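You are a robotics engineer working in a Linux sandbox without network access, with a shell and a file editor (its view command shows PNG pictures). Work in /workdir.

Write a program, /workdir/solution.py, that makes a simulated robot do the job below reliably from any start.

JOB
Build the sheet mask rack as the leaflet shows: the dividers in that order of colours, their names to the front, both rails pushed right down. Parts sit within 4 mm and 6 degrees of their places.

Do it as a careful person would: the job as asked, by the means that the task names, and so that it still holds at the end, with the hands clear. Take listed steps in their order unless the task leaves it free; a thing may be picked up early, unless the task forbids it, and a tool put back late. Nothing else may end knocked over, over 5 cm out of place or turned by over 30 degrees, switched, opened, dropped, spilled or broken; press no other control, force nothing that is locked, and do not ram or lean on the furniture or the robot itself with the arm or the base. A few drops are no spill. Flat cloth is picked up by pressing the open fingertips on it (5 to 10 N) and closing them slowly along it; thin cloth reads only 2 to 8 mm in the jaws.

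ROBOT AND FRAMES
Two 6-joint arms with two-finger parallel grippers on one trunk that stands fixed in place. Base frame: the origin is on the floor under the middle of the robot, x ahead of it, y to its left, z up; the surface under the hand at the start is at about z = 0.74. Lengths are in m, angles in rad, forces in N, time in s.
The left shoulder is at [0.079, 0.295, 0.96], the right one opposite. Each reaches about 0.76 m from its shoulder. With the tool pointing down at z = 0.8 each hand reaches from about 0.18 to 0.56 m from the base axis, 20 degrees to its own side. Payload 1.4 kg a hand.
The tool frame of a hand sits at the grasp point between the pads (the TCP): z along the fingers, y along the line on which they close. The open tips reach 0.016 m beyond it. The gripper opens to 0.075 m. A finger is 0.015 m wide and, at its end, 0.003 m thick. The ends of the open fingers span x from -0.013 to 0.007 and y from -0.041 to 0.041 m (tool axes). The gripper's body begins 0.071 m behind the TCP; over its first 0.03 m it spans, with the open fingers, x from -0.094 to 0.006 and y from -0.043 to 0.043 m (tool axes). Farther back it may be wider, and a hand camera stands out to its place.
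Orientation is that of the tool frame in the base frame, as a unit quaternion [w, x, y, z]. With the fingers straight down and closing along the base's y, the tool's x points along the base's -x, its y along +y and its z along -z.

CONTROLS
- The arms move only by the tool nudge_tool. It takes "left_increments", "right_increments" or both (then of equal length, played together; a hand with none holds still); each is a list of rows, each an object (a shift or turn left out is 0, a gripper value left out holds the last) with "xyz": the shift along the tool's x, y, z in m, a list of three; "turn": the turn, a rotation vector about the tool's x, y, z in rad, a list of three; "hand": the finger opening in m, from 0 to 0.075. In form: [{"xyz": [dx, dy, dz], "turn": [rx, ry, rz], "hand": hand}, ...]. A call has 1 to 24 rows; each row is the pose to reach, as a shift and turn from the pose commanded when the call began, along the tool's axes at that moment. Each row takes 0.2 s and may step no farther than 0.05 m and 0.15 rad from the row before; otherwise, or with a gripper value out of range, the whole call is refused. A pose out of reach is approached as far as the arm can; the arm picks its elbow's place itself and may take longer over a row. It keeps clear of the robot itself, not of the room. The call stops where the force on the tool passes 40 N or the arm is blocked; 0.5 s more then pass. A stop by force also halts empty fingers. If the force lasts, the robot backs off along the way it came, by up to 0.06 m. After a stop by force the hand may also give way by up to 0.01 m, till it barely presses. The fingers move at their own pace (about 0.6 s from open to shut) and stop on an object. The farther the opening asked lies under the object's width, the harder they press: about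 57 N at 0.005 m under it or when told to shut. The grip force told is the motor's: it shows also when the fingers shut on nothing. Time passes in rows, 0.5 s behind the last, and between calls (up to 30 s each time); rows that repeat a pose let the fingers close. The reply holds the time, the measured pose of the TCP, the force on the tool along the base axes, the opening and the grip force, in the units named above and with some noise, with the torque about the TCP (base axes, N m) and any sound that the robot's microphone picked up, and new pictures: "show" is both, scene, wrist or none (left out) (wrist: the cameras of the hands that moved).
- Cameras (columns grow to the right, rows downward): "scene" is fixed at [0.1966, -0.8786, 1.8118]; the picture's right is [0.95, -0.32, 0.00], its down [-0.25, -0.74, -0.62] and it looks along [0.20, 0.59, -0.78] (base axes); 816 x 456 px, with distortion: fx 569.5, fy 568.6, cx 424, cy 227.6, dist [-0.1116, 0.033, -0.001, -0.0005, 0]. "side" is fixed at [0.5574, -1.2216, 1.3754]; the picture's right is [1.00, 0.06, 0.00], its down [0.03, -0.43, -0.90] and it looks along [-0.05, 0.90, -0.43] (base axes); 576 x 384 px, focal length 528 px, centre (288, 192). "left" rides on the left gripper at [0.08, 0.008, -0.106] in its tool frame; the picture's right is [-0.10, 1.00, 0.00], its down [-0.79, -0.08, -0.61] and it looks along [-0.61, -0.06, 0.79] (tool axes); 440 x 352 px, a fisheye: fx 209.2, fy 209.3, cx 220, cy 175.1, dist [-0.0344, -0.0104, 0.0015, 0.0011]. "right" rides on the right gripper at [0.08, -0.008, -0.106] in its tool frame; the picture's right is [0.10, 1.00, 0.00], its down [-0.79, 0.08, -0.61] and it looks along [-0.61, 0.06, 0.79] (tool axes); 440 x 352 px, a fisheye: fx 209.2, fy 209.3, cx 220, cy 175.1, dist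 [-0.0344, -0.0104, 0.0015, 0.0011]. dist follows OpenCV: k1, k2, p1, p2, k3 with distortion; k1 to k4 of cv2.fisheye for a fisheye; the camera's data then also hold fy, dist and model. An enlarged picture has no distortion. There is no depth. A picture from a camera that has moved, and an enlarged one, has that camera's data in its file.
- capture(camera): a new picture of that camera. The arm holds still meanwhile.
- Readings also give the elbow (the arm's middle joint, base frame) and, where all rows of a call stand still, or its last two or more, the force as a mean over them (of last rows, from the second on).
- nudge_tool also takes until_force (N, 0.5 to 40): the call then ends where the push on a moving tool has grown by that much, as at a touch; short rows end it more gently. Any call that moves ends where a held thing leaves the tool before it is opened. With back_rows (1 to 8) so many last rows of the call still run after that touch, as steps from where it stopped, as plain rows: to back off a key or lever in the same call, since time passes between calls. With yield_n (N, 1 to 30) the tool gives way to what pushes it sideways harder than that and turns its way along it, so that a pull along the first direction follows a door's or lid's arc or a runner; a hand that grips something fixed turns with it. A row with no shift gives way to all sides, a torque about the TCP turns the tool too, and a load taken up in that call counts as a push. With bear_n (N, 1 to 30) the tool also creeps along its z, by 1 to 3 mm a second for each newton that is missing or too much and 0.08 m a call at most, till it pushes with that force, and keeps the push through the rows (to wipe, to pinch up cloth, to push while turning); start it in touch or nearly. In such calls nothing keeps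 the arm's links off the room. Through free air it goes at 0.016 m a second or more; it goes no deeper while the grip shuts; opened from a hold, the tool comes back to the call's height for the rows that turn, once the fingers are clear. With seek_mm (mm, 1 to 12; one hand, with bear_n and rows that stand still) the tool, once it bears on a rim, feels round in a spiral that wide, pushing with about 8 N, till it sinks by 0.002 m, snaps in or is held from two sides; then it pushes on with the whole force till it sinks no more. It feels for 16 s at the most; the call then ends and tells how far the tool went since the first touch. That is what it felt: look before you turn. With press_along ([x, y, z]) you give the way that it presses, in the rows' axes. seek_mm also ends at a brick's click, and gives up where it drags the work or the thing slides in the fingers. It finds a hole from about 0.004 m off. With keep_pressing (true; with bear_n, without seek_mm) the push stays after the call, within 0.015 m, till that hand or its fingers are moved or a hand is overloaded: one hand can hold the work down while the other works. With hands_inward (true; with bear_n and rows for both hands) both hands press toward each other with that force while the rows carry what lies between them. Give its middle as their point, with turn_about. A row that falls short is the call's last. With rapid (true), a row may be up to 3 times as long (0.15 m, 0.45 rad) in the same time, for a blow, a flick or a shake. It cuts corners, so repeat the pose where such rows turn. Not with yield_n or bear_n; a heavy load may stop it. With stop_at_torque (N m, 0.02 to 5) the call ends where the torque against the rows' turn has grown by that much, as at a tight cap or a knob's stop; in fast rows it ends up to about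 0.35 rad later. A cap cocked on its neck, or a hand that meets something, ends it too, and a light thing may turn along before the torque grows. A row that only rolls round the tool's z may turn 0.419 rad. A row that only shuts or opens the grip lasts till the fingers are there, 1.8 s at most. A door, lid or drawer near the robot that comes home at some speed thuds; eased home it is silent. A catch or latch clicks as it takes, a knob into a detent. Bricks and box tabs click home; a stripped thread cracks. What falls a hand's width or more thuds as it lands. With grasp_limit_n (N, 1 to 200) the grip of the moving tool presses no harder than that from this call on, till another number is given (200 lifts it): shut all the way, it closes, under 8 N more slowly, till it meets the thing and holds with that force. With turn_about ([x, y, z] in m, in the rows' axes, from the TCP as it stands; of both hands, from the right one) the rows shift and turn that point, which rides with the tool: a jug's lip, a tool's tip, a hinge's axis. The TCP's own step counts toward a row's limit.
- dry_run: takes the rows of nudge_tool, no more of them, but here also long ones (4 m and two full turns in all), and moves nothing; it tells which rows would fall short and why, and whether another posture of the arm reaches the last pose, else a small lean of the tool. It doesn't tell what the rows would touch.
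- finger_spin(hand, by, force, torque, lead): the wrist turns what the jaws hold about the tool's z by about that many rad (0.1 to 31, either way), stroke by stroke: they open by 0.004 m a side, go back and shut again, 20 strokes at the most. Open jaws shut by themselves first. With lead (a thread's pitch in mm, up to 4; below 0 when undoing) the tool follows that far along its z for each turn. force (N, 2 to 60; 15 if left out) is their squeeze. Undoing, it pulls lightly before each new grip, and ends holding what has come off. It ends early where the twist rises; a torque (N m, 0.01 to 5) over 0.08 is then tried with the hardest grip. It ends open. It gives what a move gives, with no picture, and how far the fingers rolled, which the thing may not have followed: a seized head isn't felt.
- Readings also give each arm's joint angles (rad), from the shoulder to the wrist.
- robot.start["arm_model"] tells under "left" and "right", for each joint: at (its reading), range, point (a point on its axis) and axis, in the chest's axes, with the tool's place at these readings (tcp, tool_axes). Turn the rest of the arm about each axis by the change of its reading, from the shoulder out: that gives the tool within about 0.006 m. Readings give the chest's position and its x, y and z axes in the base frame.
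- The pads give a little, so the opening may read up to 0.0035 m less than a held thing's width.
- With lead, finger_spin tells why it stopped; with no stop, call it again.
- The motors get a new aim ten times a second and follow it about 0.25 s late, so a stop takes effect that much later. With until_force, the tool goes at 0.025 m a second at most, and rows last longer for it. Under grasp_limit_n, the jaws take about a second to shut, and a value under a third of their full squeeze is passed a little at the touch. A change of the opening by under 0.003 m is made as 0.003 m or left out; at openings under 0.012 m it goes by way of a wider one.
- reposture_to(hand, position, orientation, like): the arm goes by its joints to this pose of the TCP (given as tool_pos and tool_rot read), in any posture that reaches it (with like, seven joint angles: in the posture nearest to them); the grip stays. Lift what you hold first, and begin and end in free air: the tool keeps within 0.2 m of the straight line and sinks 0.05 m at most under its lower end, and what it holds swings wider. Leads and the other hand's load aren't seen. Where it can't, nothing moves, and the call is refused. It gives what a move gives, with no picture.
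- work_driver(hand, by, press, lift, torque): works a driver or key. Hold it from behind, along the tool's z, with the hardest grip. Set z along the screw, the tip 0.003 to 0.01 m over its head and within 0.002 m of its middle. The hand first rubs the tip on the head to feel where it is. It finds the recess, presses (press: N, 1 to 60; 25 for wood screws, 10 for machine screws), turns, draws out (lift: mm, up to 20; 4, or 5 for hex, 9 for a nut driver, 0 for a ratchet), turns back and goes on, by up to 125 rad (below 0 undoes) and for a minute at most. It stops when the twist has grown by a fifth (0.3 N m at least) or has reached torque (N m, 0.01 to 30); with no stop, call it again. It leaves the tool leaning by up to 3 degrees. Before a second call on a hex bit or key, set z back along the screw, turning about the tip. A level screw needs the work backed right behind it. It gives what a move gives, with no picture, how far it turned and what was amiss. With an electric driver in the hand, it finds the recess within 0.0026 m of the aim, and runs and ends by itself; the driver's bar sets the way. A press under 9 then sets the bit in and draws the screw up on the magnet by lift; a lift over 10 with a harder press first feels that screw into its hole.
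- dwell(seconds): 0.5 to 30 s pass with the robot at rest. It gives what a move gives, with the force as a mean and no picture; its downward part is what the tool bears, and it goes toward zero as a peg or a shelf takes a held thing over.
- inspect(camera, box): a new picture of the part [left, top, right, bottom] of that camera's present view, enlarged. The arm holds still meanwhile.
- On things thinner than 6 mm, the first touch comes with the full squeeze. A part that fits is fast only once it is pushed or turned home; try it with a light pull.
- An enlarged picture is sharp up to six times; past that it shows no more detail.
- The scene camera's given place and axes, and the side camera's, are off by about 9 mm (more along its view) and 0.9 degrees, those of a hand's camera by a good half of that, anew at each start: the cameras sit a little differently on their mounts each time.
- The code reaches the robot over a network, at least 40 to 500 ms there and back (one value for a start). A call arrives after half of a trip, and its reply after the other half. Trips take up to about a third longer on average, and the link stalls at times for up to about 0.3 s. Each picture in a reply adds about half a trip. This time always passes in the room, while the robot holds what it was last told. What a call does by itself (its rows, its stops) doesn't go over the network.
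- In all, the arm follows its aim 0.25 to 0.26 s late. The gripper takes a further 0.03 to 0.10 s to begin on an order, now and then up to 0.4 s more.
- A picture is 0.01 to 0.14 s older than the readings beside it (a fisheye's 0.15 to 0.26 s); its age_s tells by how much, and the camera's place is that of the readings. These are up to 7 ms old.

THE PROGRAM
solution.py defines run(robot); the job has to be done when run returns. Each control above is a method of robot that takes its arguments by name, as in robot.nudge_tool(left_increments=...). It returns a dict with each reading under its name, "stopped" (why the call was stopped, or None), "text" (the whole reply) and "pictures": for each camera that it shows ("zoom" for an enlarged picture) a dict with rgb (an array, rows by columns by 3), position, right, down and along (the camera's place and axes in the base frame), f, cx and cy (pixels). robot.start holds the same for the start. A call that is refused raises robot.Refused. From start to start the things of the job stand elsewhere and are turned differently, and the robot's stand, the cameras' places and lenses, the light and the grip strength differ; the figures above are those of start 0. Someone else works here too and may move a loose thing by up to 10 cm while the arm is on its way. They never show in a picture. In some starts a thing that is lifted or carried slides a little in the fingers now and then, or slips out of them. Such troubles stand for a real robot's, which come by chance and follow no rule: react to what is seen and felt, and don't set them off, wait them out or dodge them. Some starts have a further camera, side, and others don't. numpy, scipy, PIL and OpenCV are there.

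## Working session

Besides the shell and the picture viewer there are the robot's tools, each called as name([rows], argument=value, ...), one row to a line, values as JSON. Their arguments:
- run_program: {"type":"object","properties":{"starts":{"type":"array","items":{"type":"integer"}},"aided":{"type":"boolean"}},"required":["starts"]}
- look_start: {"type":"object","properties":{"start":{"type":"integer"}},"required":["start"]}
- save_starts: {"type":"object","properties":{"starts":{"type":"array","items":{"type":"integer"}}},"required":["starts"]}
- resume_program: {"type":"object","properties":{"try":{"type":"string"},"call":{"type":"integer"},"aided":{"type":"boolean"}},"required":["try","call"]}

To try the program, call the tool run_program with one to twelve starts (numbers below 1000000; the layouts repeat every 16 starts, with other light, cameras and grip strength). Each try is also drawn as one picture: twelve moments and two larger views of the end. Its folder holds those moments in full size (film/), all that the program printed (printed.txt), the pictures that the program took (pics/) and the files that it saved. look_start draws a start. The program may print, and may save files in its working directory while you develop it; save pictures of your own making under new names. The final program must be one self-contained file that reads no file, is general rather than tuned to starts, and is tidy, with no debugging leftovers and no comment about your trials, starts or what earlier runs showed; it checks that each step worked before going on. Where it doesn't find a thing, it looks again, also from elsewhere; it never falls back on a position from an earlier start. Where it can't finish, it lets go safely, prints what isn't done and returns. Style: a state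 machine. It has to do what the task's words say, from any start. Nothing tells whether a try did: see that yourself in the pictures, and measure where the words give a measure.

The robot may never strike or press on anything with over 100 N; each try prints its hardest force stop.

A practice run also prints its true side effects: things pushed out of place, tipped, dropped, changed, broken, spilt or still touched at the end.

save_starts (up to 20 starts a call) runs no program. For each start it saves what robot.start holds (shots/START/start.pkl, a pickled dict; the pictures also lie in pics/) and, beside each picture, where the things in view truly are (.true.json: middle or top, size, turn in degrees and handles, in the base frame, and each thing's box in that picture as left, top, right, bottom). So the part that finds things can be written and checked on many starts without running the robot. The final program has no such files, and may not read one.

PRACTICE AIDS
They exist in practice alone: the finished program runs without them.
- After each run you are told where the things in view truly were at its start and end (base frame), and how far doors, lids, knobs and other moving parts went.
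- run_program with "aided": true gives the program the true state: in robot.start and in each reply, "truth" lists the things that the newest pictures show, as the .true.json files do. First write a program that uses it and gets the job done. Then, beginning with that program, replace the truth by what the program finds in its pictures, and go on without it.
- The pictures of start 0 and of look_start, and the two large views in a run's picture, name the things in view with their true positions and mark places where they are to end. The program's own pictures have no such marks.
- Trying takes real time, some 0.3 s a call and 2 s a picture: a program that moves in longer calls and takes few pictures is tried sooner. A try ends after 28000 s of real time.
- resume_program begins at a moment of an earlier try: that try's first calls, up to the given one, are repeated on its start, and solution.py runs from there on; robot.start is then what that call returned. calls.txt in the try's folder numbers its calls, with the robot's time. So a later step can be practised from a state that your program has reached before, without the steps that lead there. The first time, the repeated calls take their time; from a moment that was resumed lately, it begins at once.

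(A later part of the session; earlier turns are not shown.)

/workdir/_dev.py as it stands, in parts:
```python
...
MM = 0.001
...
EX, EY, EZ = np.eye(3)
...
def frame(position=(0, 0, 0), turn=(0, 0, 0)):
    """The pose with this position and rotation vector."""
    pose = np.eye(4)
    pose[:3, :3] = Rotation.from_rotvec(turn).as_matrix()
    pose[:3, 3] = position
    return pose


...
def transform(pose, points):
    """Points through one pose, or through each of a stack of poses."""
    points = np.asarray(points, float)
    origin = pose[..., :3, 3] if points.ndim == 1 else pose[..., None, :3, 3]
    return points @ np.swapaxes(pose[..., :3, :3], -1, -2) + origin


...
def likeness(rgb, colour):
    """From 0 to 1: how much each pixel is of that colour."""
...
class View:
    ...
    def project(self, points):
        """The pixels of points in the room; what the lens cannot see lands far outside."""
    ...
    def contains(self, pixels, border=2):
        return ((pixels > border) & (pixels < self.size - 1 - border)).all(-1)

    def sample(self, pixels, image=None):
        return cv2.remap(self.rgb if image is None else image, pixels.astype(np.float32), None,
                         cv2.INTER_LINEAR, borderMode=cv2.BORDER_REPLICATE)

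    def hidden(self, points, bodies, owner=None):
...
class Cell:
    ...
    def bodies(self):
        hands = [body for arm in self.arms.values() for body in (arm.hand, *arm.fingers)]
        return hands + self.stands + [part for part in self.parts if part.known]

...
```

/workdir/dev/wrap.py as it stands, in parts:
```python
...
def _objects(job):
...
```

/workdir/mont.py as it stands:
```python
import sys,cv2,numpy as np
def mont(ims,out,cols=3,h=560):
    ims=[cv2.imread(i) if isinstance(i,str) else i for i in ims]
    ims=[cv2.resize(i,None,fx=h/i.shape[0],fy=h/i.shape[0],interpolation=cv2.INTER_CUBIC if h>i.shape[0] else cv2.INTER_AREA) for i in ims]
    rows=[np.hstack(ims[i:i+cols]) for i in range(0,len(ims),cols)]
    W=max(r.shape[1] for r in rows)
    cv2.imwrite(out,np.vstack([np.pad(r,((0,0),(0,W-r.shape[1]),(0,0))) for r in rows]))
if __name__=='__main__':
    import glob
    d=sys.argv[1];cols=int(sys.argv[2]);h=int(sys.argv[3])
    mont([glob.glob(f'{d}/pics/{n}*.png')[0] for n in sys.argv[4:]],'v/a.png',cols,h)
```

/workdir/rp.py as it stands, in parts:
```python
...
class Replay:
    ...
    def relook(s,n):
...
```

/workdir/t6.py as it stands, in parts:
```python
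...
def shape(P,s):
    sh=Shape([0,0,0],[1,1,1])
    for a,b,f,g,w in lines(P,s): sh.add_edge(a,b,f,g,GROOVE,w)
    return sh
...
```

```bash
cd /workdir; sed -n 290,600p src/g_job.py
```

```text
        @cache
        def setting(arm, pull):
            with nearer(cell.base, pull):
                return [holds + self.rate_setting(arm, grips, berth).max(0) for berth in self.berths()]

        def trouble(pulls):
            return sum(20 * MM + pull + 0.1 * (stand.drawn + pull + 5 * MM > MOST_OUT_OF_PLACE)
                       for stand, pull in zip(stands, pulls) if pull)

        for pulls in sorted(itertools.product(PULLS, PULLS), key=trouble):
            if part.parent is cell.base and pulls[0] != pulls[1]:
                continue
            choice = choose_grasp(cell, part, {arm: picking(arm, pulls[0]) for arm in cell.arms.values()},
                                  *({arm: setting(arm, pulls[1])[i] for arm in cell.arms.values()} for i in (0, -1)))
            if choice:
                self.arm, self.grasp = choice
                self.pulls = {stand: pull + 5 * MM for stand, pull in zip(stands, pulls) if pull}
                return self.draw_nearer if self.pulls else self.pick
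        raise Setback(f"neither hand can bring the {part.name} to its place")

    def draw_nearer(self):
        for stand, pull in self.pulls.items():
            self.slide(stand, -pull)
        return self.plan

    def pick(self):
        arm, part = self.arm, self.part
        self.reach_for(arm, part, self.grasp, part.wide)
        part.local = upright(part.local)
        if not arm.take(part):
            part.known = False
            raise Setback(f"the fingers missed the {part.name}")
        self.move(arm, shifted(arm.pose, EZ * 30 * MM), pace=8 * MM)
        return self.carry

    def carry(self):
        """Decides how the part gets to its seat: straight, by the other hand or by the front groove."""
        cell, part, arm = self.cell, self.part, self.arm
        grip, (grips, holds) = invert(part.local), grips_for(part)
        for self.berth in self.berths():
            if self.rate_setting(arm, grip[None], self.berth, LEEWAY).max() > -np.inf:
                return self.approach
            taking = holds + self.rate_setting(cell.other(arm), grips, self.berth, LEEWAY / 2).max(0)
            self.handover = choose_handover(cell, part, arm, grip, taking)
            if self.handover:
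                return self.hand_over
        return self.put_back

    def hand_over(self):
        cell, part, giver = self.cell, self.part, self.arm
        taker, (take, place) = cell.other(giver), self.handover
        back = part.shape.backed_off(take[None])[0]
        self.make_room(giver, [place @ invert(part.local)])
        self.travel(giver, place @ invert(part.local))
        taker.grip(part.wide)
        face = transform(part.pose, part.shape.face)
        self.travel(taker, *vantage(cell, taker, face, -np.sign(part.pose[0, 0]) * part.pose[:3, 0]))
        self.sight_load(giver)
        if hand_gaps(invert(part.local)[None], take[None]) < HANDS_APART / 2:
            return self.carry
        self.travel(taker, part.pose @ back)
        self.sight_load(giver)
        self.move(taker, part.pose @ back, part.pose @ take, pace=12 * MM)
        self.sight_load(giver)
        self.check(taker, taker.home_in(part.pose @ take, spread(1, 1)))
        if not taker.take(part):
            raise Setback(f"the fingers missed the {part.name}")
        self.arm = taker
        self.let_go(giver, part)
        return self.carry

    def put_back(self):
        """Stands the part in a tray, to grip it anew or to be rid of it."""
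        cell, part, arm = self.cell, self.part, self.arm
        if part.is_rail:
            places = [(tray, RAIL_IN_TRAY @ frame(turn=EZ * turn))
                      for tray in cell.trays.values() if not cell.riders(tray) for turn in (0, np.pi)]
        else:
            places = [(tray, slot) for tray in cell.trays.values() for slot in cell.free_slots(tray, tray.slots_seen_used)]
        grip = invert(part.local)[None]
        merits = [rate(cell, arm, part, tray.pose @ place, grip, part.narrow, LEEWAY)[0] for tray, place in places]
        if max(merits, default=-np.inf) == -np.inf:
            raise Setback(f"there is no place to put the {part.name} down")
        tray, place = places[np.argmax(merits)]

        def above(height):
            return shifted(tray.pose @ place @ invert(part.local), EZ * height * MM)

        self.make_room(arm, [above(0)])
        self.travel(arm, above(50))
        for height in (28, 22):
            self.look([arm], tray)
            self.check(arm, arm.home_in(above(height), spread(0.7, 0.5)))
        arm.move(above(-6), pace=2.5 * MM, until_force=self.touch)
        if arm.pose[2, 3] > above(9)[2, 3]:
            raise Setback(f"the {part.name} does not go into the {tray.name}")
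        part.parent, part.local = tray, place
        self.let_go(arm, part)
        return self.next_part

    def approach(self):
        """Brings the part near its seat and the other hand's camera to where it sees both."""
        cell, part, arm = self.cell, self.part, self.arm
        watcher, grip = cell.other(arm), invert(part.local)
        turn = int(self.rate_setting(arm, grip[None], self.berth, LEEWAY).argmax())
        self.way = turn if part.is_rail else 1 if transform(grip, EZ * -30 * MM)[1] > 0 else -1
        goal = self.releases(self.berth)[turn] @ grip
        near = shifted(goal, cell.base.pose[:3, :3] @ part.waiting)
        self.make_room(arm, [goal, near])
        self.travel(arm, near)
        side = cell.base.pose[:3, :3] @ [-1, np.sign(part.seat[1, 3]), 0]
        with arm.hand.imagined_at(shifted(goal, EZ * 18 * MM)):
            poses = vantage(cell, watcher, transform(part.pose, part.shape.face), side)
        self.travel(watcher, *poses)
        self.watcher, self.tries = watcher, 0
        return self.align

    def align(self):
        part, arm = self.part, self.arm
        tolerance = spread([1.3, 0.7, 2] if part.is_rail else [0.8, 1.3, 2], [1, 1.2, 0.6])
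        for _ in range(6):
            if not self.sees_part(self.look_at_rack()):
                raise Setback(f"the {part.name} is not seen in the hand")
            if self.rate_setting(arm, invert(part.local)[None], self.berth, 1.5 * LEEWAY).max() == -np.inf:
                return self.carry
            (hover, *_), lead = self.way_in()
            miss = np.abs(difference(hover @ lead, part.pose @ lead))
            if (miss < tolerance).all():
                break
            if miss[3:].max() > 15 * DEG:
                return self.approach
            self.check(arm, arm.home_in(hover @ invert(part.local), spread(0.7, 0.5)))
            if arm.fell_short:
                raise Setback(f"the {arm.side} arm does not reach the {part.name}'s place")
        return self.insert

    def insert(self):
        """Lowers the part along its way in; one that sticks on the last stretch gets a second push."""
        base, part, arm = self.cell.base, self.part, self.arm
        ends = lattice([0], [part.shape.low[1], part.shape.high[1]], [0])
        start = invert(base.pose) @ arm.pose
        for first in (1, -3 if part.is_rail else -2):
            arm.move(*(self.way_in()[0][first:] @ invert(part.local)), pace=2.5 * MM, until_force=self.touch)
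            self.check(arm)
            seen = self.sees_part(self.look_at_rack())
            gap = transform(part.pose, ends)[:, 2].max() - self.releases(self.berth)[0][2, 3] if seen else np.inf
            if not 2 * MM < gap < (6 if part.is_rail else 12) * MM:
                break
        if -8 * MM < gap < (2 * MM if part.is_rail else part.play):
            return self.release
        self.move(arm, shifted(arm.pose, EZ * 8 * MM), base.pose @ start, pace=4 * MM)
        self.tries += 1
        if self.tries > 3:
            raise Setback(f"the {part.name} does not go in")
        return self.align

    def release(self):
        """Lets go. A seated plate is tipped to the back of its play, so that all stand alike for the rails."""
        base, part, arm = self.cell.base, self.part, self.arm
        part.attach(base)
        if not part.is_rail and self.for_good:
            arm.load = None
            arm.grip(part.narrow)
            push = arm.width / 2 - part.shape.high[0] + MOST_SWAY * (arm.pose[2, 3] - part.pose[2, 3])
            self.move(arm, shifted(arm.pose, push * base.pose[:3, 0]), pace=3 * MM, rest=2)
        self.let_go(arm, part)
        self.tries = 0
        return self.press if part.is_rail else self.verify

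    def press(self):
        """Pushes a rail right down with the closed fingertips."""
        cell, part = self.cell, self.part
        part.local, self.berth = shifted(part.seat, EX * np.median(cell.sways())), part.seat
        grips, holds = grips_for(part)
        spots = part.lowered([0, 1, 12 + 9], 5) @ grips
        arm, spot = self.best_grip(cell.base, spots, lambda arm: holds + 3 * (arm is self.arm), 0, LEEWAY)
        self.arm, self.watcher = arm, self.watcher if arm is self.arm else None
        self.reach_for(arm, cell.base, spot, 0)
        arm.move(shifted(cell.base.pose @ spot, -EZ * (12 + self.touch) * MM), pace=2.5 * MM, until_force=self.touch)
        self.move(arm, cell.base.pose @ spot, cell.base.pose @ spot @ BACK_OFF, pace=10 * MM)
        return self.verify

    def verify(self):
        """Checks that the part has gone home. One that has not is pressed harder or set anew."""
        part = self.part
        self.arm.grip(part.wide)
        gap = self.cell.gap_under(self.look_at_rack(), part, self.berth)
        part.placed = gap < part.play and self.for_good
        self.tries += 1
        if gap < part.play:
            return self.next_part
        if part.is_rail and part.known and self.tries < 3:
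            return self.press
        raise Setback(f"the {part.name} has not gone home")

    def straighten(self):
        """Stands a leaning plate upright between the nearly shut fingers; rails take the others along."""
        cell, plate = self.cell, self.stray_plate()
        self.nudges += 1
        grips, holds = grips_for(plate)
        grips = shifted(grips, -EX * cell.sways()[cell.plates.index(plate)] / 4)
        arm, grip = self.best_grip(plate, grips, lambda arm: grips[:, 2, 3] / (20 * MM) + np.minimum(holds, 0.5), plate.wide, LEEWAY)
        self.reach_for(arm, plate, grip, plate.wide)
        arm.grip(2 * plate.shape.high[0] + 1 * MM)
        plate.local = upright(plate.local)
        self.let_go(arm, plate)
        self.look([arm], cell.base)
        return self.next_part

    def recover(self):
        """Draws both hands back and surveys the table anew."""
        self.tries = 0
        for arm in self.cell.arms.values():
            if arm.load and not arm.feels(arm.load):
                arm.load.known, arm.load = False, None
            if not arm.load and self.part:
                arm.grip(max(arm.width, self.part.narrow + 8 * MM))
            if clearance(self.cell, arm, [arm.pose])[0] < 25 * MM:
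                arm.move(shifted(arm.pose, EZ * 35 * MM) if arm.load else arm.pose @ BACK_OFF, pace=8 * MM)
        for arm in self.cell.arms.values():
            self.park(arm)
        return self.survey

    def tidy_up(self):
        """Puts back what was drawn far, and stands the rack upright."""
        for stand in self.cell.stands:
            if stand.drawn > MOST_OUT_OF_PLACE and self.cell.setbacks < 4:
                self.slide(stand, stand.drawn - MOST_OUT_OF_PLACE / 2)
        return self.straighten if self.stray_plate() else self.look_over

    def look_over(self):
        """Checks from both sides that the rails are right down and that the rack is upright."""
        cell = self.cell
        for side, rail in cell.rails.items():
            arm = cell.arms[side]
            views = self.look_from(arm, cell.base, transform(rail.seat, rail.shape.face), [-0.5, arm.sign, 0])
            rail.placed, rail.known = cell.gap_under(views, rail, rail.seat) < rail.play, True
        return self.finish if all(part.placed for part in cell.parts) and not self.stray_plate() else self.next_part

    def finish(self):
        """Puts down what is still held, takes the hands away and tells what is not done."""
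        cell = self.cell
        if self.arm and self.arm.load:
            with suppress(*self.failures):
                self.put_back()
        for arm in cell.arms.values():
            with suppress(*self.failures):
                if arm.load:
                    self.park(arm)
                    arm.move(shifted(arm.pose, -EZ * 0.22), pace=5 * MM, until_force=8)
                    self.let_go(arm, arm.load)
                self.park(arm)
        missing = [part.name for part in cell.parts if not part.placed]
        if missing:
            print("Not in place:", ", ".join(missing))
        elif abs(np.median(cell.sways())) > LEANING:
            print("The rack is built, but it still leans.")
        else:
            print("The rack is built.")


def run(robot):
    Job(robot).run()
```

```bash
cd /workdir; cat rp.py; cat dev/wrap.py; cat regress.py; cat dv.py; ls runs | tail -15
```

```text
"""offline replay of looks. python3 rp.py RUN call... -> v/a.png with overlays of the re-run looks that contain those calls"""
import glob,sys,time,pickle,os
_s=''.join(open(f).read() for f in sorted(glob.glob('/workdir/src/*.py')))+open('/workdir/dev/wrap.py').read()
open('/workdir/_dev.py','w').write(_s+"\n_STOP_AFTER=''\n_RESUME=None\n")
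import _dev
from _dev import *
from mont import mont
def rundir(r): return sorted(glob.glob(f'/workdir/runs/{r}*'))[0]
class Replay:
    class Refused(Exception): pass
    def __init__(s,run):
        s.dir=rundir(run);s.log=pickle.load(open(s.dir+'/log.pkl','rb'));s.start=s.log['start'];s.n=0
        for k in('left','right'): s.start['pictures'][k]['rgb']=np.zeros((352,440,3),np.uint8)
        s.job=Job(s);s.cell=s.job.cell
        keys=[(n,k) for n,(_,_,r) in sorted(s.log['calls'].items()) for k in sorted(r.get('pictures') or {})]
        files=sorted(glob.glob(s.dir+'/pics/*.png'),key=lambda f:(int(os.path.basename(f).split('_')[0]),f))
        s.files=dict(zip(keys,files[len(files)-len(keys):]))
    def reply(s,n):
        name,kw,r=s.log['calls'][n];r=dict(r)
        if r.get('pictures'):
            r['pictures']={k:dict(p,rgb=cv2.imread(s.files[n,k])[:,:,::-1].copy()) for k,p in r['pictures'].items()}
        return r
    def __getattr__(s,name):
        def call(**kw):
            s.n+=1;assert s.log['calls'][s.n][0]==name,(s.n,name,s.log['calls'][s.n][0]);return s.reply(s.n)
        return call
    def at(s,n,looks=None):
        """the last snapshot taken before call n"""
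        c=[x for x in s.log['snaps'] if x[0]<n and (looks is None or x[1].startswith('cell.')==looks)][-1]
        _dev._restore(s.job,c[3]);s.n=c[0];return c
    def relook(s,n):
        c=s.at(n,True);O=_dev._objects(s.job)
        dec=lambda v:[dec(x) for x in v] if isinstance(v,list) else O[v[1]] if isinstance(v,tuple) and v[0]=='@ref' else v
        a,k=c[2];views=[];view=s.cell.view
        def spy(*b,**c): views.append(view(*b,**c));return views[-1]
        s.cell.view=spy
        try: res=getattr(s.cell,c[1][5:])(*[dec(x) for x in a],**k)
        finally: del s.cell.view
        return c[1],res,views
    def overlay(self,v,**k):
        B=self.cell.bodies();return _dev._draw(v,B,[b for b in B if not isinstance(b.shape,PalmShape) and not (isinstance(b.shape,FingerShape) and b.parent is not v.camera.parent)],**k)
if __name__=='__main__':
    R=Replay(sys.argv[1]);ims=[]
    for n in map(int,sys.argv[2:]):
        name,res,views=R.relook(n);print(n,name,bool(res))
        ims+=[R.overlay(v) for v in views]
    mont(ims,'/workdir/v/a.png',2 if len(ims)<5 else 3,760 if len(ims)<5 else 600)


# ======== development only ========
import pickle as _pk, time as _time, traceback as _tb, copy as _copy
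np.set_printoptions(precision=2, suppress=True, linewidth=220)


def _objects(job):
    c = job.cell
    named = {"job": job, "cell": c, "base": c.base}
    for b in [*c.trays.values(), *c.parts]:
        named[b.name] = b
    for a in c.arms.values():
        named.update({a.side + " arm": a, a.hand.name: a.hand, a.camera.name: a.camera,
                      a.side + " f0": a.fingers[0], a.side + " f1": a.fingers[1]})
    return named


def _snapshot(job):
    named = _objects(job); ids = {id(o): n for n, o in named.items()}
    def enc(v):
        if id(v) in ids: return ("@ref", ids[id(v)])
        if isinstance(v, Counter): return ("@counter", [(enc(k), x) for k, x in v.items()])
        if isinstance(v, list): return [enc(x) for x in v]
        if isinstance(v, set): return ("@set", [enc(x) for x in v])
        if isinstance(v, dict): return ("@dict", [(enc(k), enc(x)) for k, x in v.items()])
        if isinstance(v, tuple) and v and id(v[0]) in ids: return ("@tuple", [enc(x) for x in v])
        if isinstance(v, View) or callable(v): return None
        return _copy.deepcopy(v)
    skip = {"robot", "shape", "kinematics", "lens", "seat", "wide", "narrow", "depth", "waiting", "Refused", "random", "failures"}
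    return {n: {k: enc(v) for k, v in vars(o).items() if k not in skip and not callable(v)} for n, o in named.items()}


def _restore(job, snap):
    named = _objects(job)
    def dec(v):
        if isinstance(v, tuple) and len(v) == 2 and isinstance(v[0], str):
            if v[0] == "@ref": return named[v[1]]
            if v[0] == "@counter": return Counter({dec(k): x for k, x in v[1]})
            if v[0] == "@tuple": return tuple(dec(x) for x in v[1])
            if v[0] == "@set": return {dec(x) for x in v[1]}
            if v[0] == "@dict": return {dec(k): dec(x) for k, x in v[1]}
        if isinstance(v, list): return [dec(x) for x in v]
        return _copy.deepcopy(v)
    for n, d in snap.items():
        for k, v in d.items():
            if k != "touch" and not callable(getattr(named[n], k, None)): setattr(named[n], k, dec(v))


def _strip(reply):
    r = dict(reply)
    if r.get("pictures"):
        r["pictures"] = {k: {a: b for a, b in p.items() if a != "rgb"} for k, p in r["pictures"].items()}
    return r


class _Recorder:
    def __init__(s, robot):
        s.real, s.start, s.Refused = robot, robot.start, robot.Refused
        s.log = {"start": _strip(robot.start), "calls": {}, "snaps": []}
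        s.n, s.truth, s.t = 0, {}, 0
        s.note(robot.start)

    def note(s, r):
        t = r.get("truth")
        if t:
            s.truth = t
        s.t = r.get("t", s.t)

    def __getattr__(s, name):
        def call(**kw):
            r = getattr(s.real, name)(**kw)
            s.n += 1
            s.log["calls"][s.n] = (name, kw, _strip(r))
            s.note(r)
            far = [k for k in r if "out of reach" in k or "clear of" in k]
            if r["stopped"] or far or r.get("heard"):
                print("   call", s.n, "STOP" if r["stopped"] else "", (r["stopped"] or "")[:80], far and (far, r[far[0]]) or "", r.get("heard", ""))
            return r
        return call


def _draw(view, bodies, targets, s=2, gain=1.3):
    im = cv2.resize(np.clip(view.rgb[:, :, ::-1] * gain, 0, 255).astype(np.uint8), None, fx=s, fy=s, interpolation=cv2.INTER_CUBIC)
    for t in targets:
        tr = Traces(view, t, bodies)
        if not len(tr.weight): continue
        o, st = tr.search(8); ok = agreement(o, st, np.zeros(len(o)), 1.0).max(1) / 0.25
        for p, k, g in zip(tr.pixels, tr.kind, ok):
            c = (0, 255, 0) if g > .6 else (0, 255, 255) if g > .3 else (0, 0, 255)
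            if k == SEAM: c = (255, 255, 0) if g > .5 else (255, 0, 255)
            cv2.circle(im, tuple(np.round(((p + .5) * s - .5) * 16).astype(int)), 12, c, -1, cv2.LINE_AA, 4)
    return im


def _desc(g):
    return 'y%+.0f z%.0f h%+d l%+.0f' % (g[1, 3] * 1e3, g[2, 3] * 1e3, np.sign(g[1, 0]), np.degrees(np.arcsin(-g[2, 0])))


def _instrument(job, rec):
    """Snapshots and one line of print for every state and look."""
    cell = job.cell
    def wrap_state(name):
        inner = getattr(job, name)
        def state(*a, **k):
            rec.log["snaps"].append((rec.n, name, (), _snapshot(job)))
            if name == "next_part" and _STOP_AFTER and job.part and job.part.placed and job.part.name.startswith(_STOP_AFTER):
                return None
            if name == "recover" and (cell.setbacks > 4 or rec.n > 1100):
                print("dev: gave up"); return None
            held = job.part and isinstance(getattr(job.part.parent, "shape", None), PalmShape)
            print("%3d t%.0f cpu%.0f %s %s %s %s" % (rec.n, rec.t, _time.process_time(), name.upper(), job.part.name if job.part else "", job.arm.side if job.arm else "",
                  _desc(invert(job.part.local)) if held else _desc(job.grasp) if name == "pick" else
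                  {s.name: round(d / MM) for s, d in job.pulls.items()} if name == "draw_nearer" else ""), flush=True)
            return inner(*a, **k)
        state.__name__ = name
        setattr(job, name, state)
    for name in _STATES:
        if hasattr(job, name): wrap_state(name)
    def wrap_look(name):
        inner = getattr(cell, name)
        def look(*a, **k):
            names = {id(o): n for n, o in _objects(job).items()}
            enc = lambda v: [enc(x) for x in v] if isinstance(v, list) else ("@ref", names[id(v)]) if id(v) in names else v
            rec.log["snaps"].append((rec.n, "cell." + name, ([enc(x) for x in a], k), _snapshot(job)))
            before = {b: b.pose for b in [cell.base, *cell.trays.values(), *(x.hand for x in cell.arms.values())]}
            loads = {x.load: x.load.local for x in cell.arms.values() if x.load}
            views, view = [], cell.view
            def spy(*b, **c):
                views.append(view(*b, **c)); return views[-1]
            cell.view = spy
            try: result = inner(*a, **k)
            finally: del cell.view
            msg = "      %d %s %s" % (rec.n, name, "ok" if result or name == "find_rail" and a[1].known else "-" if name == "take_stock" else "FAIL")
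            for b, p in before.items():
                d = difference(p, b.pose)
                if np.abs(d).max() > 1e-6: msg += " %s %.1f/%.1f" % (b.name.replace("left ", "L").replace("right ", "R"), np.linalg.norm(d[:3]) / MM, np.linalg.norm(d[3:]) / DEG)
            for b, p in loads.items():
                d = difference(p, b.local); msg += " load %.1f/%.1f" % (np.linalg.norm(d[:3]) / MM, np.linalg.norm(d[3:]) / DEG)
            if name != "calibrate":
                targets = [b for b in cell.bodies() if not isinstance(b.shape, GRIPPER)]
                for v in views[-2 if name == "look" else -1:]:
                    stand = [x for x in a if isinstance(x, Body)]
                    if name == 'find_rail': msg += ' at ' + str(difference(RAIL_IN_TRAY, a[1].local) / spread(1, 1))
                    if stand: msg += " [%s %.0f %.2f]" % (v.camera.name[0], *support([v], cell.bodies(), cell.fixtures(stand[0])))
                    for b in loads: msg += " (%.0f %.2f)" % support([v], cell.bodies(), [b])
            if job.part and job.part.known and name == "look" and a[1] is cell.base:
                msg += " off " + str(difference(cell.base.pose @ job.part.seat, job.part.pose) / spread(1, 1))
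            if name == "look" and a[1] is cell.base and all(p.placed for p in cell.plates):
                msg += " sway " + " ".join("%.1f" % s for s in cell.sways() / MM)
            print(msg, flush=True)
            return result
        setattr(cell, name, look)
    for name in _LOOKS:
        if hasattr(cell, name): wrap_look(name)


_STATES = ("survey next_part plan pick carry hand_over approach align insert release press verify search draw_nearer recover "
           "tidy_up look_over straighten put_back retrieve finish").split()
_LOOKS = "calibrate locate take_stock look look_at_load find_rail".split()


def run(robot):
    rec = _Recorder(robot)
    if _RESUME:
        old = _pk.load(open(_RESUME[0] + "/log.pkl", "rb"))
        rec.start = old["start"]; rec.log["start"] = old["start"]; rec.n = _RESUME[1]
        for k, p in rec.start["pictures"].items():
            if k in ("left", "right"): p["rgb"] = np.zeros((352, 440, 3), np.uint8)
    job = Job(rec)
    _instrument(job, rec)
    import sys as _sys
    out, _sys.stdout = _sys.stdout, open("trace.txt", "w")
    try:
        if _RESUME:
            n, name, _, snap = [s for s in old["snaps"] if s[0] == _RESUME[1] and not s[1].startswith("cell.")][0]
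            _restore(job, snap)
            job.survey = getattr(job, _RESUME[2] if len(_RESUME) > 2 else name)
        job.run()
    except Exception:
        print(_tb.format_exc())
    finally:
        rec.log["snaps"].append((rec.n, "end", (), _snapshot(job)))
        _pk.dump(rec.log, open("log.pkl", "wb"))
        _sys.stdout.close(); _sys.stdout = out
        import re as _re
        lines = open("trace.txt").read().splitlines()
        for l in [l for l in lines if not _re.match(r"\s*(\d+ (t\d|\w+ (ok|-))|call \d+ STOP stopped in row \d+ \(\w+ hand\): the force on the tool changed)", l)][-8:]: print(l[:130])
"""python3 regress.py RUN [from to]: replays every look with the present code; prints weak or wrong ones"""
import sys,rp,time
from rp import *
R=Replay(sys.argv[1]);lo,hi=(int(sys.argv[2]),int(sys.argv[3])) if len(sys.argv)>2 else (0,1e9)
errs=[];t0=time.time();cnt=0;sh=[]
for a in R.log['snaps']:
    if a[1] not in('cell.look','cell.look_at_load') or not lo<=a[0]<=hi: continue
    R.at(a[0]+1,True);c=R.cell;p=R.job.part;L={x.load:x.load.local for x in c.arms.values() if x.load}
    name,res,views=R.relook(a[0]+1);n=R.n;cnt+=1;msg=''
    bad=not res
    for b,l in L.items():
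        d=difference(l,b.local)/spread(1,1);s=support(views,c.bodies(),[b])[1];msg+=' load %.0f/%.0f s%.2f'%(np.linalg.norm(d[:3]),np.linalg.norm(d[3:]),s)
        bad|=np.abs(d).max()>5 or s<.78
    if name=='cell.look':
        stand=rp._dev._objects(R.job)[a[2][0][1][1]]
        for v in views:
            s=support([v],c.bodies(),c.fixtures(stand));msg+=' [%s %.0f %.2f]'%(v.camera.name[0],*s);bad|=s[1]<.8;sh.append(s[1])
        T=[t for k in range(a[0]+1,n+1) for t in R.log['calls'][k][2].get('truth') or []]
        B=[t for t in T if t['name']=='grooved base'];P=[t for t in T if p and(t['name']==p.name or p.is_rail and 'rail' in t['name'])]
        if B and P and stand is c.base and p.known and (p.parent is c.base or p in L and len(views)>1):
            tb=frame([*B[0]['centre'][:2],B[0]['centre'][2]-.0115],EZ*np.radians(B[0]['yaw']+90))
            m=transform(invert(c.base.pose)@p.pose,(p.shape.low+p.shape.high)/2)
            e=min((m-transform(invert(tb),t['centre']) for t in P),key=np.linalg.norm)/MM
            errs.append(e);msg+=' err %s'%e.round(1);bad|=np.abs(e).max()>3
    if bad: print(n,name[5:],'ok' if res else 'FAIL',p and p.name[:9],msg,flush=True)
errs=np.array(errs);print(cnt,'looks %.1fs each; mean share %.3f;'%((time.time()-t0)/cnt,np.mean(sh)),len(errs),'median',np.median(errs,0).round(1),'p90',np.percentile(np.abs(errs),90,axis=0).round(1))
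"""offline helpers on top of src"""
import glob,pickle,time,sys,json
_src=''.join(open(f).read() for f in sorted(glob.glob('/workdir/src/*.py')))
open('/workdir/_lib.py','w').write(_src)
from _lib import *
from mont import mont
np.set_printoptions(precision=3,suppress=True,linewidth=200)
def q2T(p,q):
    T=np.eye(4);T[:3,:3]=Rotation.from_quat([*q[1:],q[0]]).as_matrix();T[:3,3]=p;return T
def camT(p): return from_axes(p['position'],p['right'],p['down'],p['along'])
def draw(view,bodies,targets,s=2,gain=1.3,box=None):
    im=cv2.resize(np.clip(view.rgb[:,:,::-1]*gain,0,255).astype(np.uint8),None,fx=s,fy=s,interpolation=cv2.INTER_CUBIC)
    for t in targets:
        tr=Traces(view,t,bodies)
        if not len(tr.weight): continue
        o,st=tr.search(8);ok=agreement(o,st,np.zeros(len(o)),1.0).max(1)/0.25
        for p,k,g in zip(tr.pixels,tr.kind,ok):
            c=(0,255,0) if g>.6 else (0,255,255) if g>.3 else (0,0,255)
            if k==SEAM: c=(255,255,0) if g>.5 else (255,0,255)
            cv2.circle(im,tuple(np.round(((p+.5)*s-.5)*16).astype(int)),12,c,-1,cv2.LINE_AA,4)
    if box: im=im[box[1]*s:box[3]*s,box[0]*s:box[2]*s]
    return im
013_start5
014_start0
015_start0
016_start1
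016_start12
016_start5
016_start6
017_start1
017_start6
018_start1
018_start10
018_start15
018_start2
018_start5
018_start7
```

```bash
cd /workdir; head -40 runs/018_start7/trace.txt; echo; head -40 runs/018_start10/trace.txt; python3 rp.py 018_start7 8 31 42 56
```

```text
  0 t0 cpu1 SURVEY   
      2 calibrate ok
      4 locate ok base 78.8/1.8 Rhand 2.1/1.1 [r 546 0.99]
      7 locate ok Rtray 84.2/17.1 Rhand 2.5/1.8 [r 157 0.92]
      8 take_stock - Rhand 1.8/0.3 [r 291 0.91]
      10 find_rail ok at [-2.89  2.12  0.    0.    0.   -0.05] [r 109 0.94]
      13 calibrate ok
      15 locate FAIL [l 395 0.15]
      18 locate FAIL [l 397 0.12]
      21 locate ok Lhand 7.7/5.1 [l 316 0.98]
      24 locate ok Ltray 62.1/6.4 Lhand 1.1/1.4 [l 190 0.92]
      25 take_stock - Lhand 4.1/0.9 [l 336 0.97]
      27 find_rail ok at [-0.22  0.05 -0.    0.    0.   -0.09] [l 111 0.97]
 28 t45 cpu23 NEXT_PART   
 28 t45 cpu23 SEARCH back plate  
      30 look ok Rtray 2.4/0.2 Rhand 5.1/2.3 [r 221 0.80]
      31 take_stock - Rhand 2.4/0.2 [r 270 0.96]
      34 look ok Ltray 2.7/0.6 Lhand 5.9/0.9 [l 279 0.95]
      35 take_stock - Lhand 0.6/0.1 [l 281 0.95]
      38 look ok base 1.0/0.0 Rhand 1.6/0.2 [r 487 0.99]
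      39 take_stock - Rhand 1.0/0.1 [r 396 0.99]
      41 look ok Rtray 1.7/0.5 Rhand 2.0/1.6 [r 322 0.93]
      42 take_stock - Rhand 0.2/0.1 [r 324 0.94]
      46 look ok Ltray 1.4/0.1 Lhand 4.9/0.8 [l 326 0.97]
      47 take_stock - Lhand 0.9/0.3 [l 253 0.96]
      51 look ok base 0.6/0.1 Rhand 1.1/0.6 [r 456 0.99]
      52 take_stock - Rhand 0.4/0.1 [r 384 0.99]
      55 look ok Rtray 1.4/0.2 Rhand 2.4/0.6 [r 341 0.94]
      56 take_stock - Rhand 0.7/0.2 [r 312 0.93]
      60 look ok Ltray 0.4/0.1 Lhand 2.8/0.3 [l 265 0.96]
      61 take_stock - Lhand 0.4/0.4 [l 262 0.96]
      66 look ok base 1.3/0.6 Rhand 3.9/0.9 [r 501 0.99]
      67 take_stock - Rhand 0.2/0.0 [r 349 0.99]
search: the back plate is not to be seen
 67 t127 cpu36 RECOVER back plate  
 69 t134 cpu36 SURVEY back plate  
      71 look ok base 1.6/0.1 Rhand 1.6/0.6 [r 607 0.96]
      73 look ok Rtray 0.9/0.1 Rhand 1.0/0.3 [r 394 0.91]
      74 take_stock - Rhand 1.1/0.2 [r 347 0.92]
      78 look ok base 1.6/0.2 Lhand 1.5/0.6 [l 450 0.99]

  0 t0 cpu1 SURVEY   
      2 calibrate ok
      4 locate ok base 41.9/0.9 Rhand 2.7/2.3 [r 525 0.98]
      7 locate ok Rtray 50.5/6.3 Rhand 1.9/1.1 [r 211 0.93]
      8 take_stock - Rhand 0.9/0.2 [r 470 0.97]
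      10 find_rail ok at [-0.39  0.27  0.    0.    0.    0.07] [r 117 0.95]
      13 calibrate ok
      15 locate ok Lhand 11.5/6.1 [l 415 0.99]
      18 locate FAIL Ltray 39.6/10.9 [l 174 0.82]
      21 locate FAIL Ltray 5.4/0.2 [l 180 0.58]
      24 locate ok Ltray 5.5/0.2 Lhand 5.7/1.7 [l 150 0.93]
      25 take_stock - Lhand 3.0/0.6 [l 302 0.94]
      27 find_rail ok at [-2.41 -0.23  0.    0.    0.   -0.15] [l 110 0.94]
 28 t45 cpu23 NEXT_PART   
 28 t45 cpu23 PLAN back plate  
 28 t45 cpu24 PICK back plate right y+15 z86 h-1 l-0
      31 look ok Rtray 1.7/0.0 Rhand 2.2/0.4 [r 505 0.94]
pick: the right arm has no free way
 31 t52 cpu26 RECOVER back plate right 
 32 t58 cpu26 SURVEY back plate right 
      35 look ok base 0.3/0.1 Rhand 1.3/0.3 [r 639 0.99] off [  20.43 -292.64   -3.      0.15    2.31   -7.12]
      37 look ok Rtray 2.3/0.0 Rhand 2.6/0.5 [r 466 0.97]
      38 take_stock - Rhand 0.3/0.1 [r 450 0.97]
      42 look ok base 0.6/0.1 Lhand 0.9/0.7 [l 481 0.99] off [  16.62 -292.54   -2.99    0.16    2.48   -7.37]
      44 look ok Ltray 2.3/0.1 Lhand 3.0/0.5 [l 387 0.96]
      45 take_stock - Lhand 0.5/0.1 [l 340 0.95]
 46 t85 cpu29 NEXT_PART back plate right 
 46 t85 cpu29 PLAN back plate right 
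 46 t85 cpu30 PICK back plate right y+0 z86 h-1 l-0
      50 look ok Rtray 1.8/0.1 Rhand 1.0/0.7 [r 514 0.95]
pick: the right arm has no free way
 50 t93 cpu33 RECOVER back plate right 
 52 t101 cpu33 SURVEY back plate right 
      55 look ok base 0.7/0.2 Rhand 1.0/0.3 [r 643 0.99] off [  19.66 -293.5    -3.      0.16    2.59   -7.2 ]
      57 look ok Rtray 1.4/0.0 Rhand 1.5/0.3 [r 467 0.97]
      58 take_stock - Rhand 0.4/0.1 [r 446 0.97]
      62 look ok base 0.7/0.2 Lhand 1.0/0.4 [l 484 0.99] off [  17.28 -293.51   -2.99    0.15    2.38   -7.35]
      64 look ok Ltray 1.2/0.1 Lhand 1.7/0.4 [l 387 0.96]
      65 take_stock - Lhand 0.5/0.1 [l 337 0.96]
 66 t128 cpu36 NEXT_PART back plate right 
8 cell.take_stock False
31 cell.take_stock False
42 cell.take_stock False
56 cell.take_stock False
```

View /workdir/v/a.png

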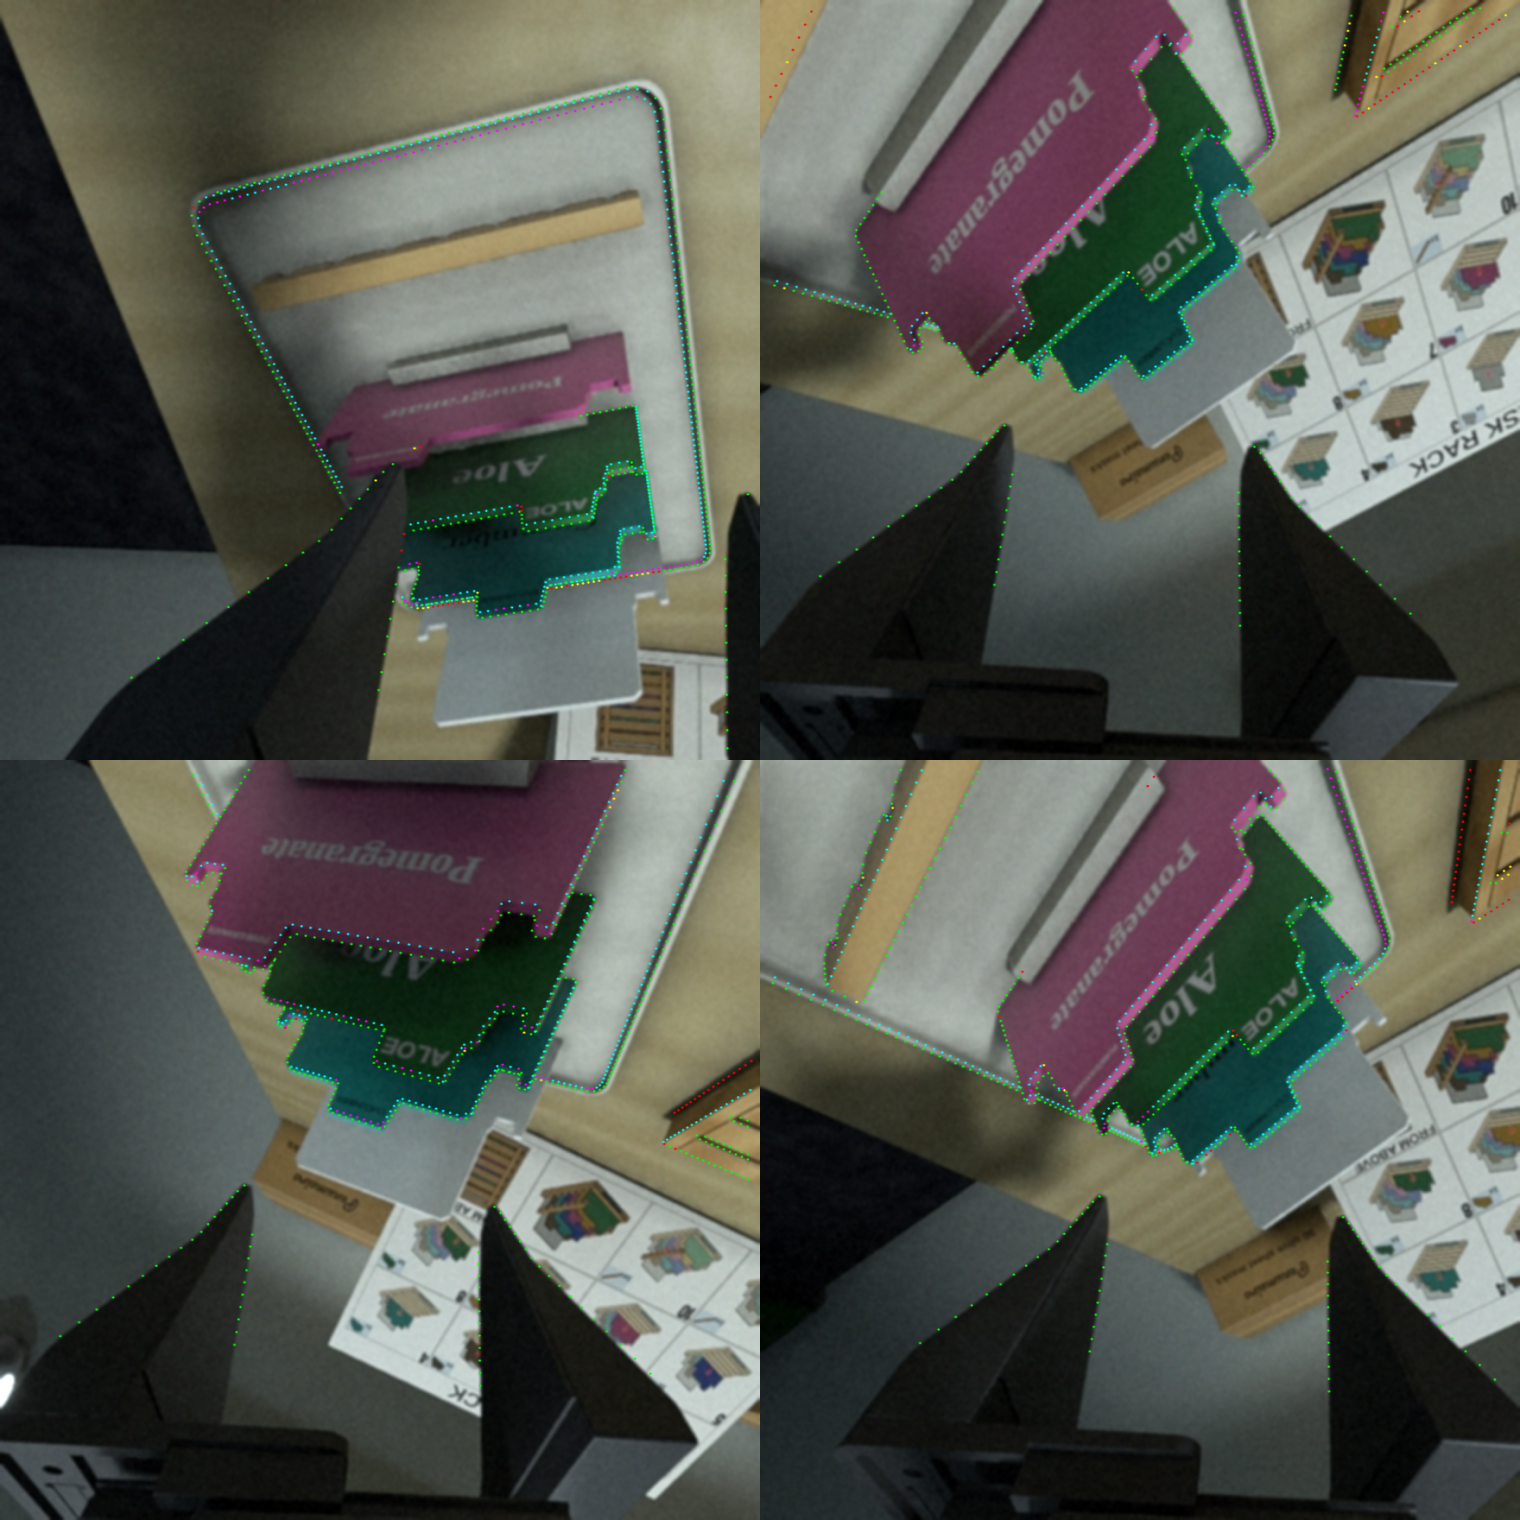

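```bash
cd /workdir; cat > col.py <<'EOF'
"""chroma of each body in the views of take_stock calls, with the final known layout"""
import sys,rp
from rp import *
def chroma(px):
    r,g,b=np.log(px+6).T; return np.c_[r-g,b-(r+g)/2,px.mean(1)]
for run in sys.argv[1:]:
    R=Replay(run)
    done=set()
    for a in R.log['snaps']:
        if a[1]!='cell.take_stock' or a[0]>30: continue
        name,res,views=R.relook(a[0]+1);c=R.cell;v=views[0]
        stand=rp._dev._objects(R.job)[a[2][0][1][1]]
        order={'right tray':{'white':105,'cucumber':60,'aloe':15,'pomegranate':-30},'left tray':{'honey':105,'olive':60,'blueberry':15}}.get(stand.name)
        if not order: continue
        P=[p for p in c.plates if p.colour in order]
        was={p:p.known for p in P}
        for p in P:
            if not p.known: p.parent,p.local,p.known=stand,frame([order[p.colour]*MM,0,.004]),True
        msg=run+' '+stand.name[0]
        for p in [stand]+P:
            pts=transform(p.pose,p.shape.face if p is stand else p.shape.face[p.shape.face[:,2]>.068]-EX*.002)
            px=v.project(pts);px=px[v.contains(px)&~v.hidden(pts,c.bodies(),p)]
            if len(px)<3: continue
            ch=np.median(chroma(v.sample(px[None])[0]),0)
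            msg+=' | %s%s %.2f %.2f %3.0f L%.2f'%(p.colour[:3],'' if was.get(p,1) else '!',*ch,np.mean(likeness(v.sample(px[None]),p.colour)))
        print(msg)
EOF
OMP_NUM_THREADS=1 python3 col.py 018_start7 018_start10 018_start1 018_start15 018_start2 018_start5 017_start6 016_start12 2>&1 | tail -30
```

```text
018_start7 r | gre -0.05 -0.02 124 L0.25 | whi! -0.09 0.05  93 L0.14 | cuc -0.93 0.45  27 L0.67 | pom! 0.46 0.03  62 L0.24 | alo -0.54 -0.11  27 L0.35
018_start7 l | gre 0.01 -0.09 124 L0.74 | oli 0.17 -0.48  18 L0.88 | blu -0.10 0.35  51 L0.94 | hon 0.23 -1.53  51 L0.98
018_start7 r | gre -0.05 -0.02 115 L0.20 | whi! -0.08 0.03  90 L0.16 | cuc -1.24 0.57  33 L0.82 | pom 0.57 0.02  57 L0.46 | alo -0.89 -0.15  27 L0.47
018_start10 r | gre 0.00 -0.07 137 L0.77 | whi -0.05 -0.04  67 L0.50 | cuc -0.92 0.39  39 L0.86 | pom 0.47 -0.04 102 L0.64 | alo -0.45 -0.21  50 L0.75
018_start10 l | gre 0.02 -0.07 166 L0.74 | oli 0.17 -0.30  39 L0.66 | blu -0.10 0.38  66 L0.89 | hon 0.25 -1.46  74 L1.00
018_start1 r | gre 0.04 -0.10 158 L0.95 | whi -0.01 -0.04  84 L0.83 | cuc -0.60 0.22  44 L0.80 | pom 0.46 -0.07  97 L0.86 | alo -0.30 -0.21  52 L0.82
018_start1 l | gre 0.01 -0.05 165 L0.69 | oli 0.15 -0.27  30 L0.69 | blu -0.09 0.39  88 L0.86 | hon 0.25 -1.32  48 L1.00
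018_start15 r | gre 0.07 -0.20 179 L0.94 | whi 0.04 -0.14 156 L0.94 | cuc -0.89 0.31  52 L0.94 | pom 0.58 -0.15 112 L0.91 | alo -0.51 -0.33  61 L0.78
018_start15 l | gre 0.11 -0.26 143 L0.52 | oli 0.23 -0.45  25 L0.70 | blu -0.04 0.33  54 L0.70 | hon 0.31 -1.48  44 L0.96
018_start2 r | gre 0.04 -0.12 148 L0.93 | whi 0.01 -0.06 123 L0.95 | cuc -0.92 0.40  39 L0.79 | pom 0.53 -0.08  71 L0.92 | alo -0.47 -0.23  38 L0.82
018_start5 r | gre 0.03 -0.14 137 L0.90 | whi -0.02 -0.05 117 L0.66 | cuc -0.84 0.33  59 L0.86 | pom 0.45 -0.09 115 L0.92 | alo -0.50 -0.25  57 L0.88
018_start5 l | gre 0.04 -0.15  93 L0.95 | oli 0.18 -0.56  20 L0.89 | blu -0.12 0.44  44 L0.88 | hon 0.25 -1.55  37 L1.00
017_start6 r | gre 0.02 -0.05 161 L0.61 | whi -0.01 0.01 145 L0.58 | cuc -0.97 0.47  63 L0.67 | pom 0.53 -0.00 109 L0.52 | alo -0.59 -0.18  54 L0.57
017_start6 l | gre 0.09 -0.14 160 L0.79 | oli 0.23 -0.48  24 L0.76 | blu -0.04 0.40  52 L0.65 | hon 0.33 -1.51  63 L0.91
016_start12 r | gre 0.02 -0.12 151 L0.95 | whi -0.02 -0.05 131 L0.82 | cuc -1.00 0.42  42 L0.87 | pom 0.54 -0.08  91 L0.92 | alo -0.59 -0.25  43 L0.85
016_start12 l | gre 0.05 -0.13 129 L0.93 | oli 0.21 -0.55  32 L0.98 | blu -0.07 0.37  67 L0.83 | hon 0.28 -1.57  54 L1.00
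```

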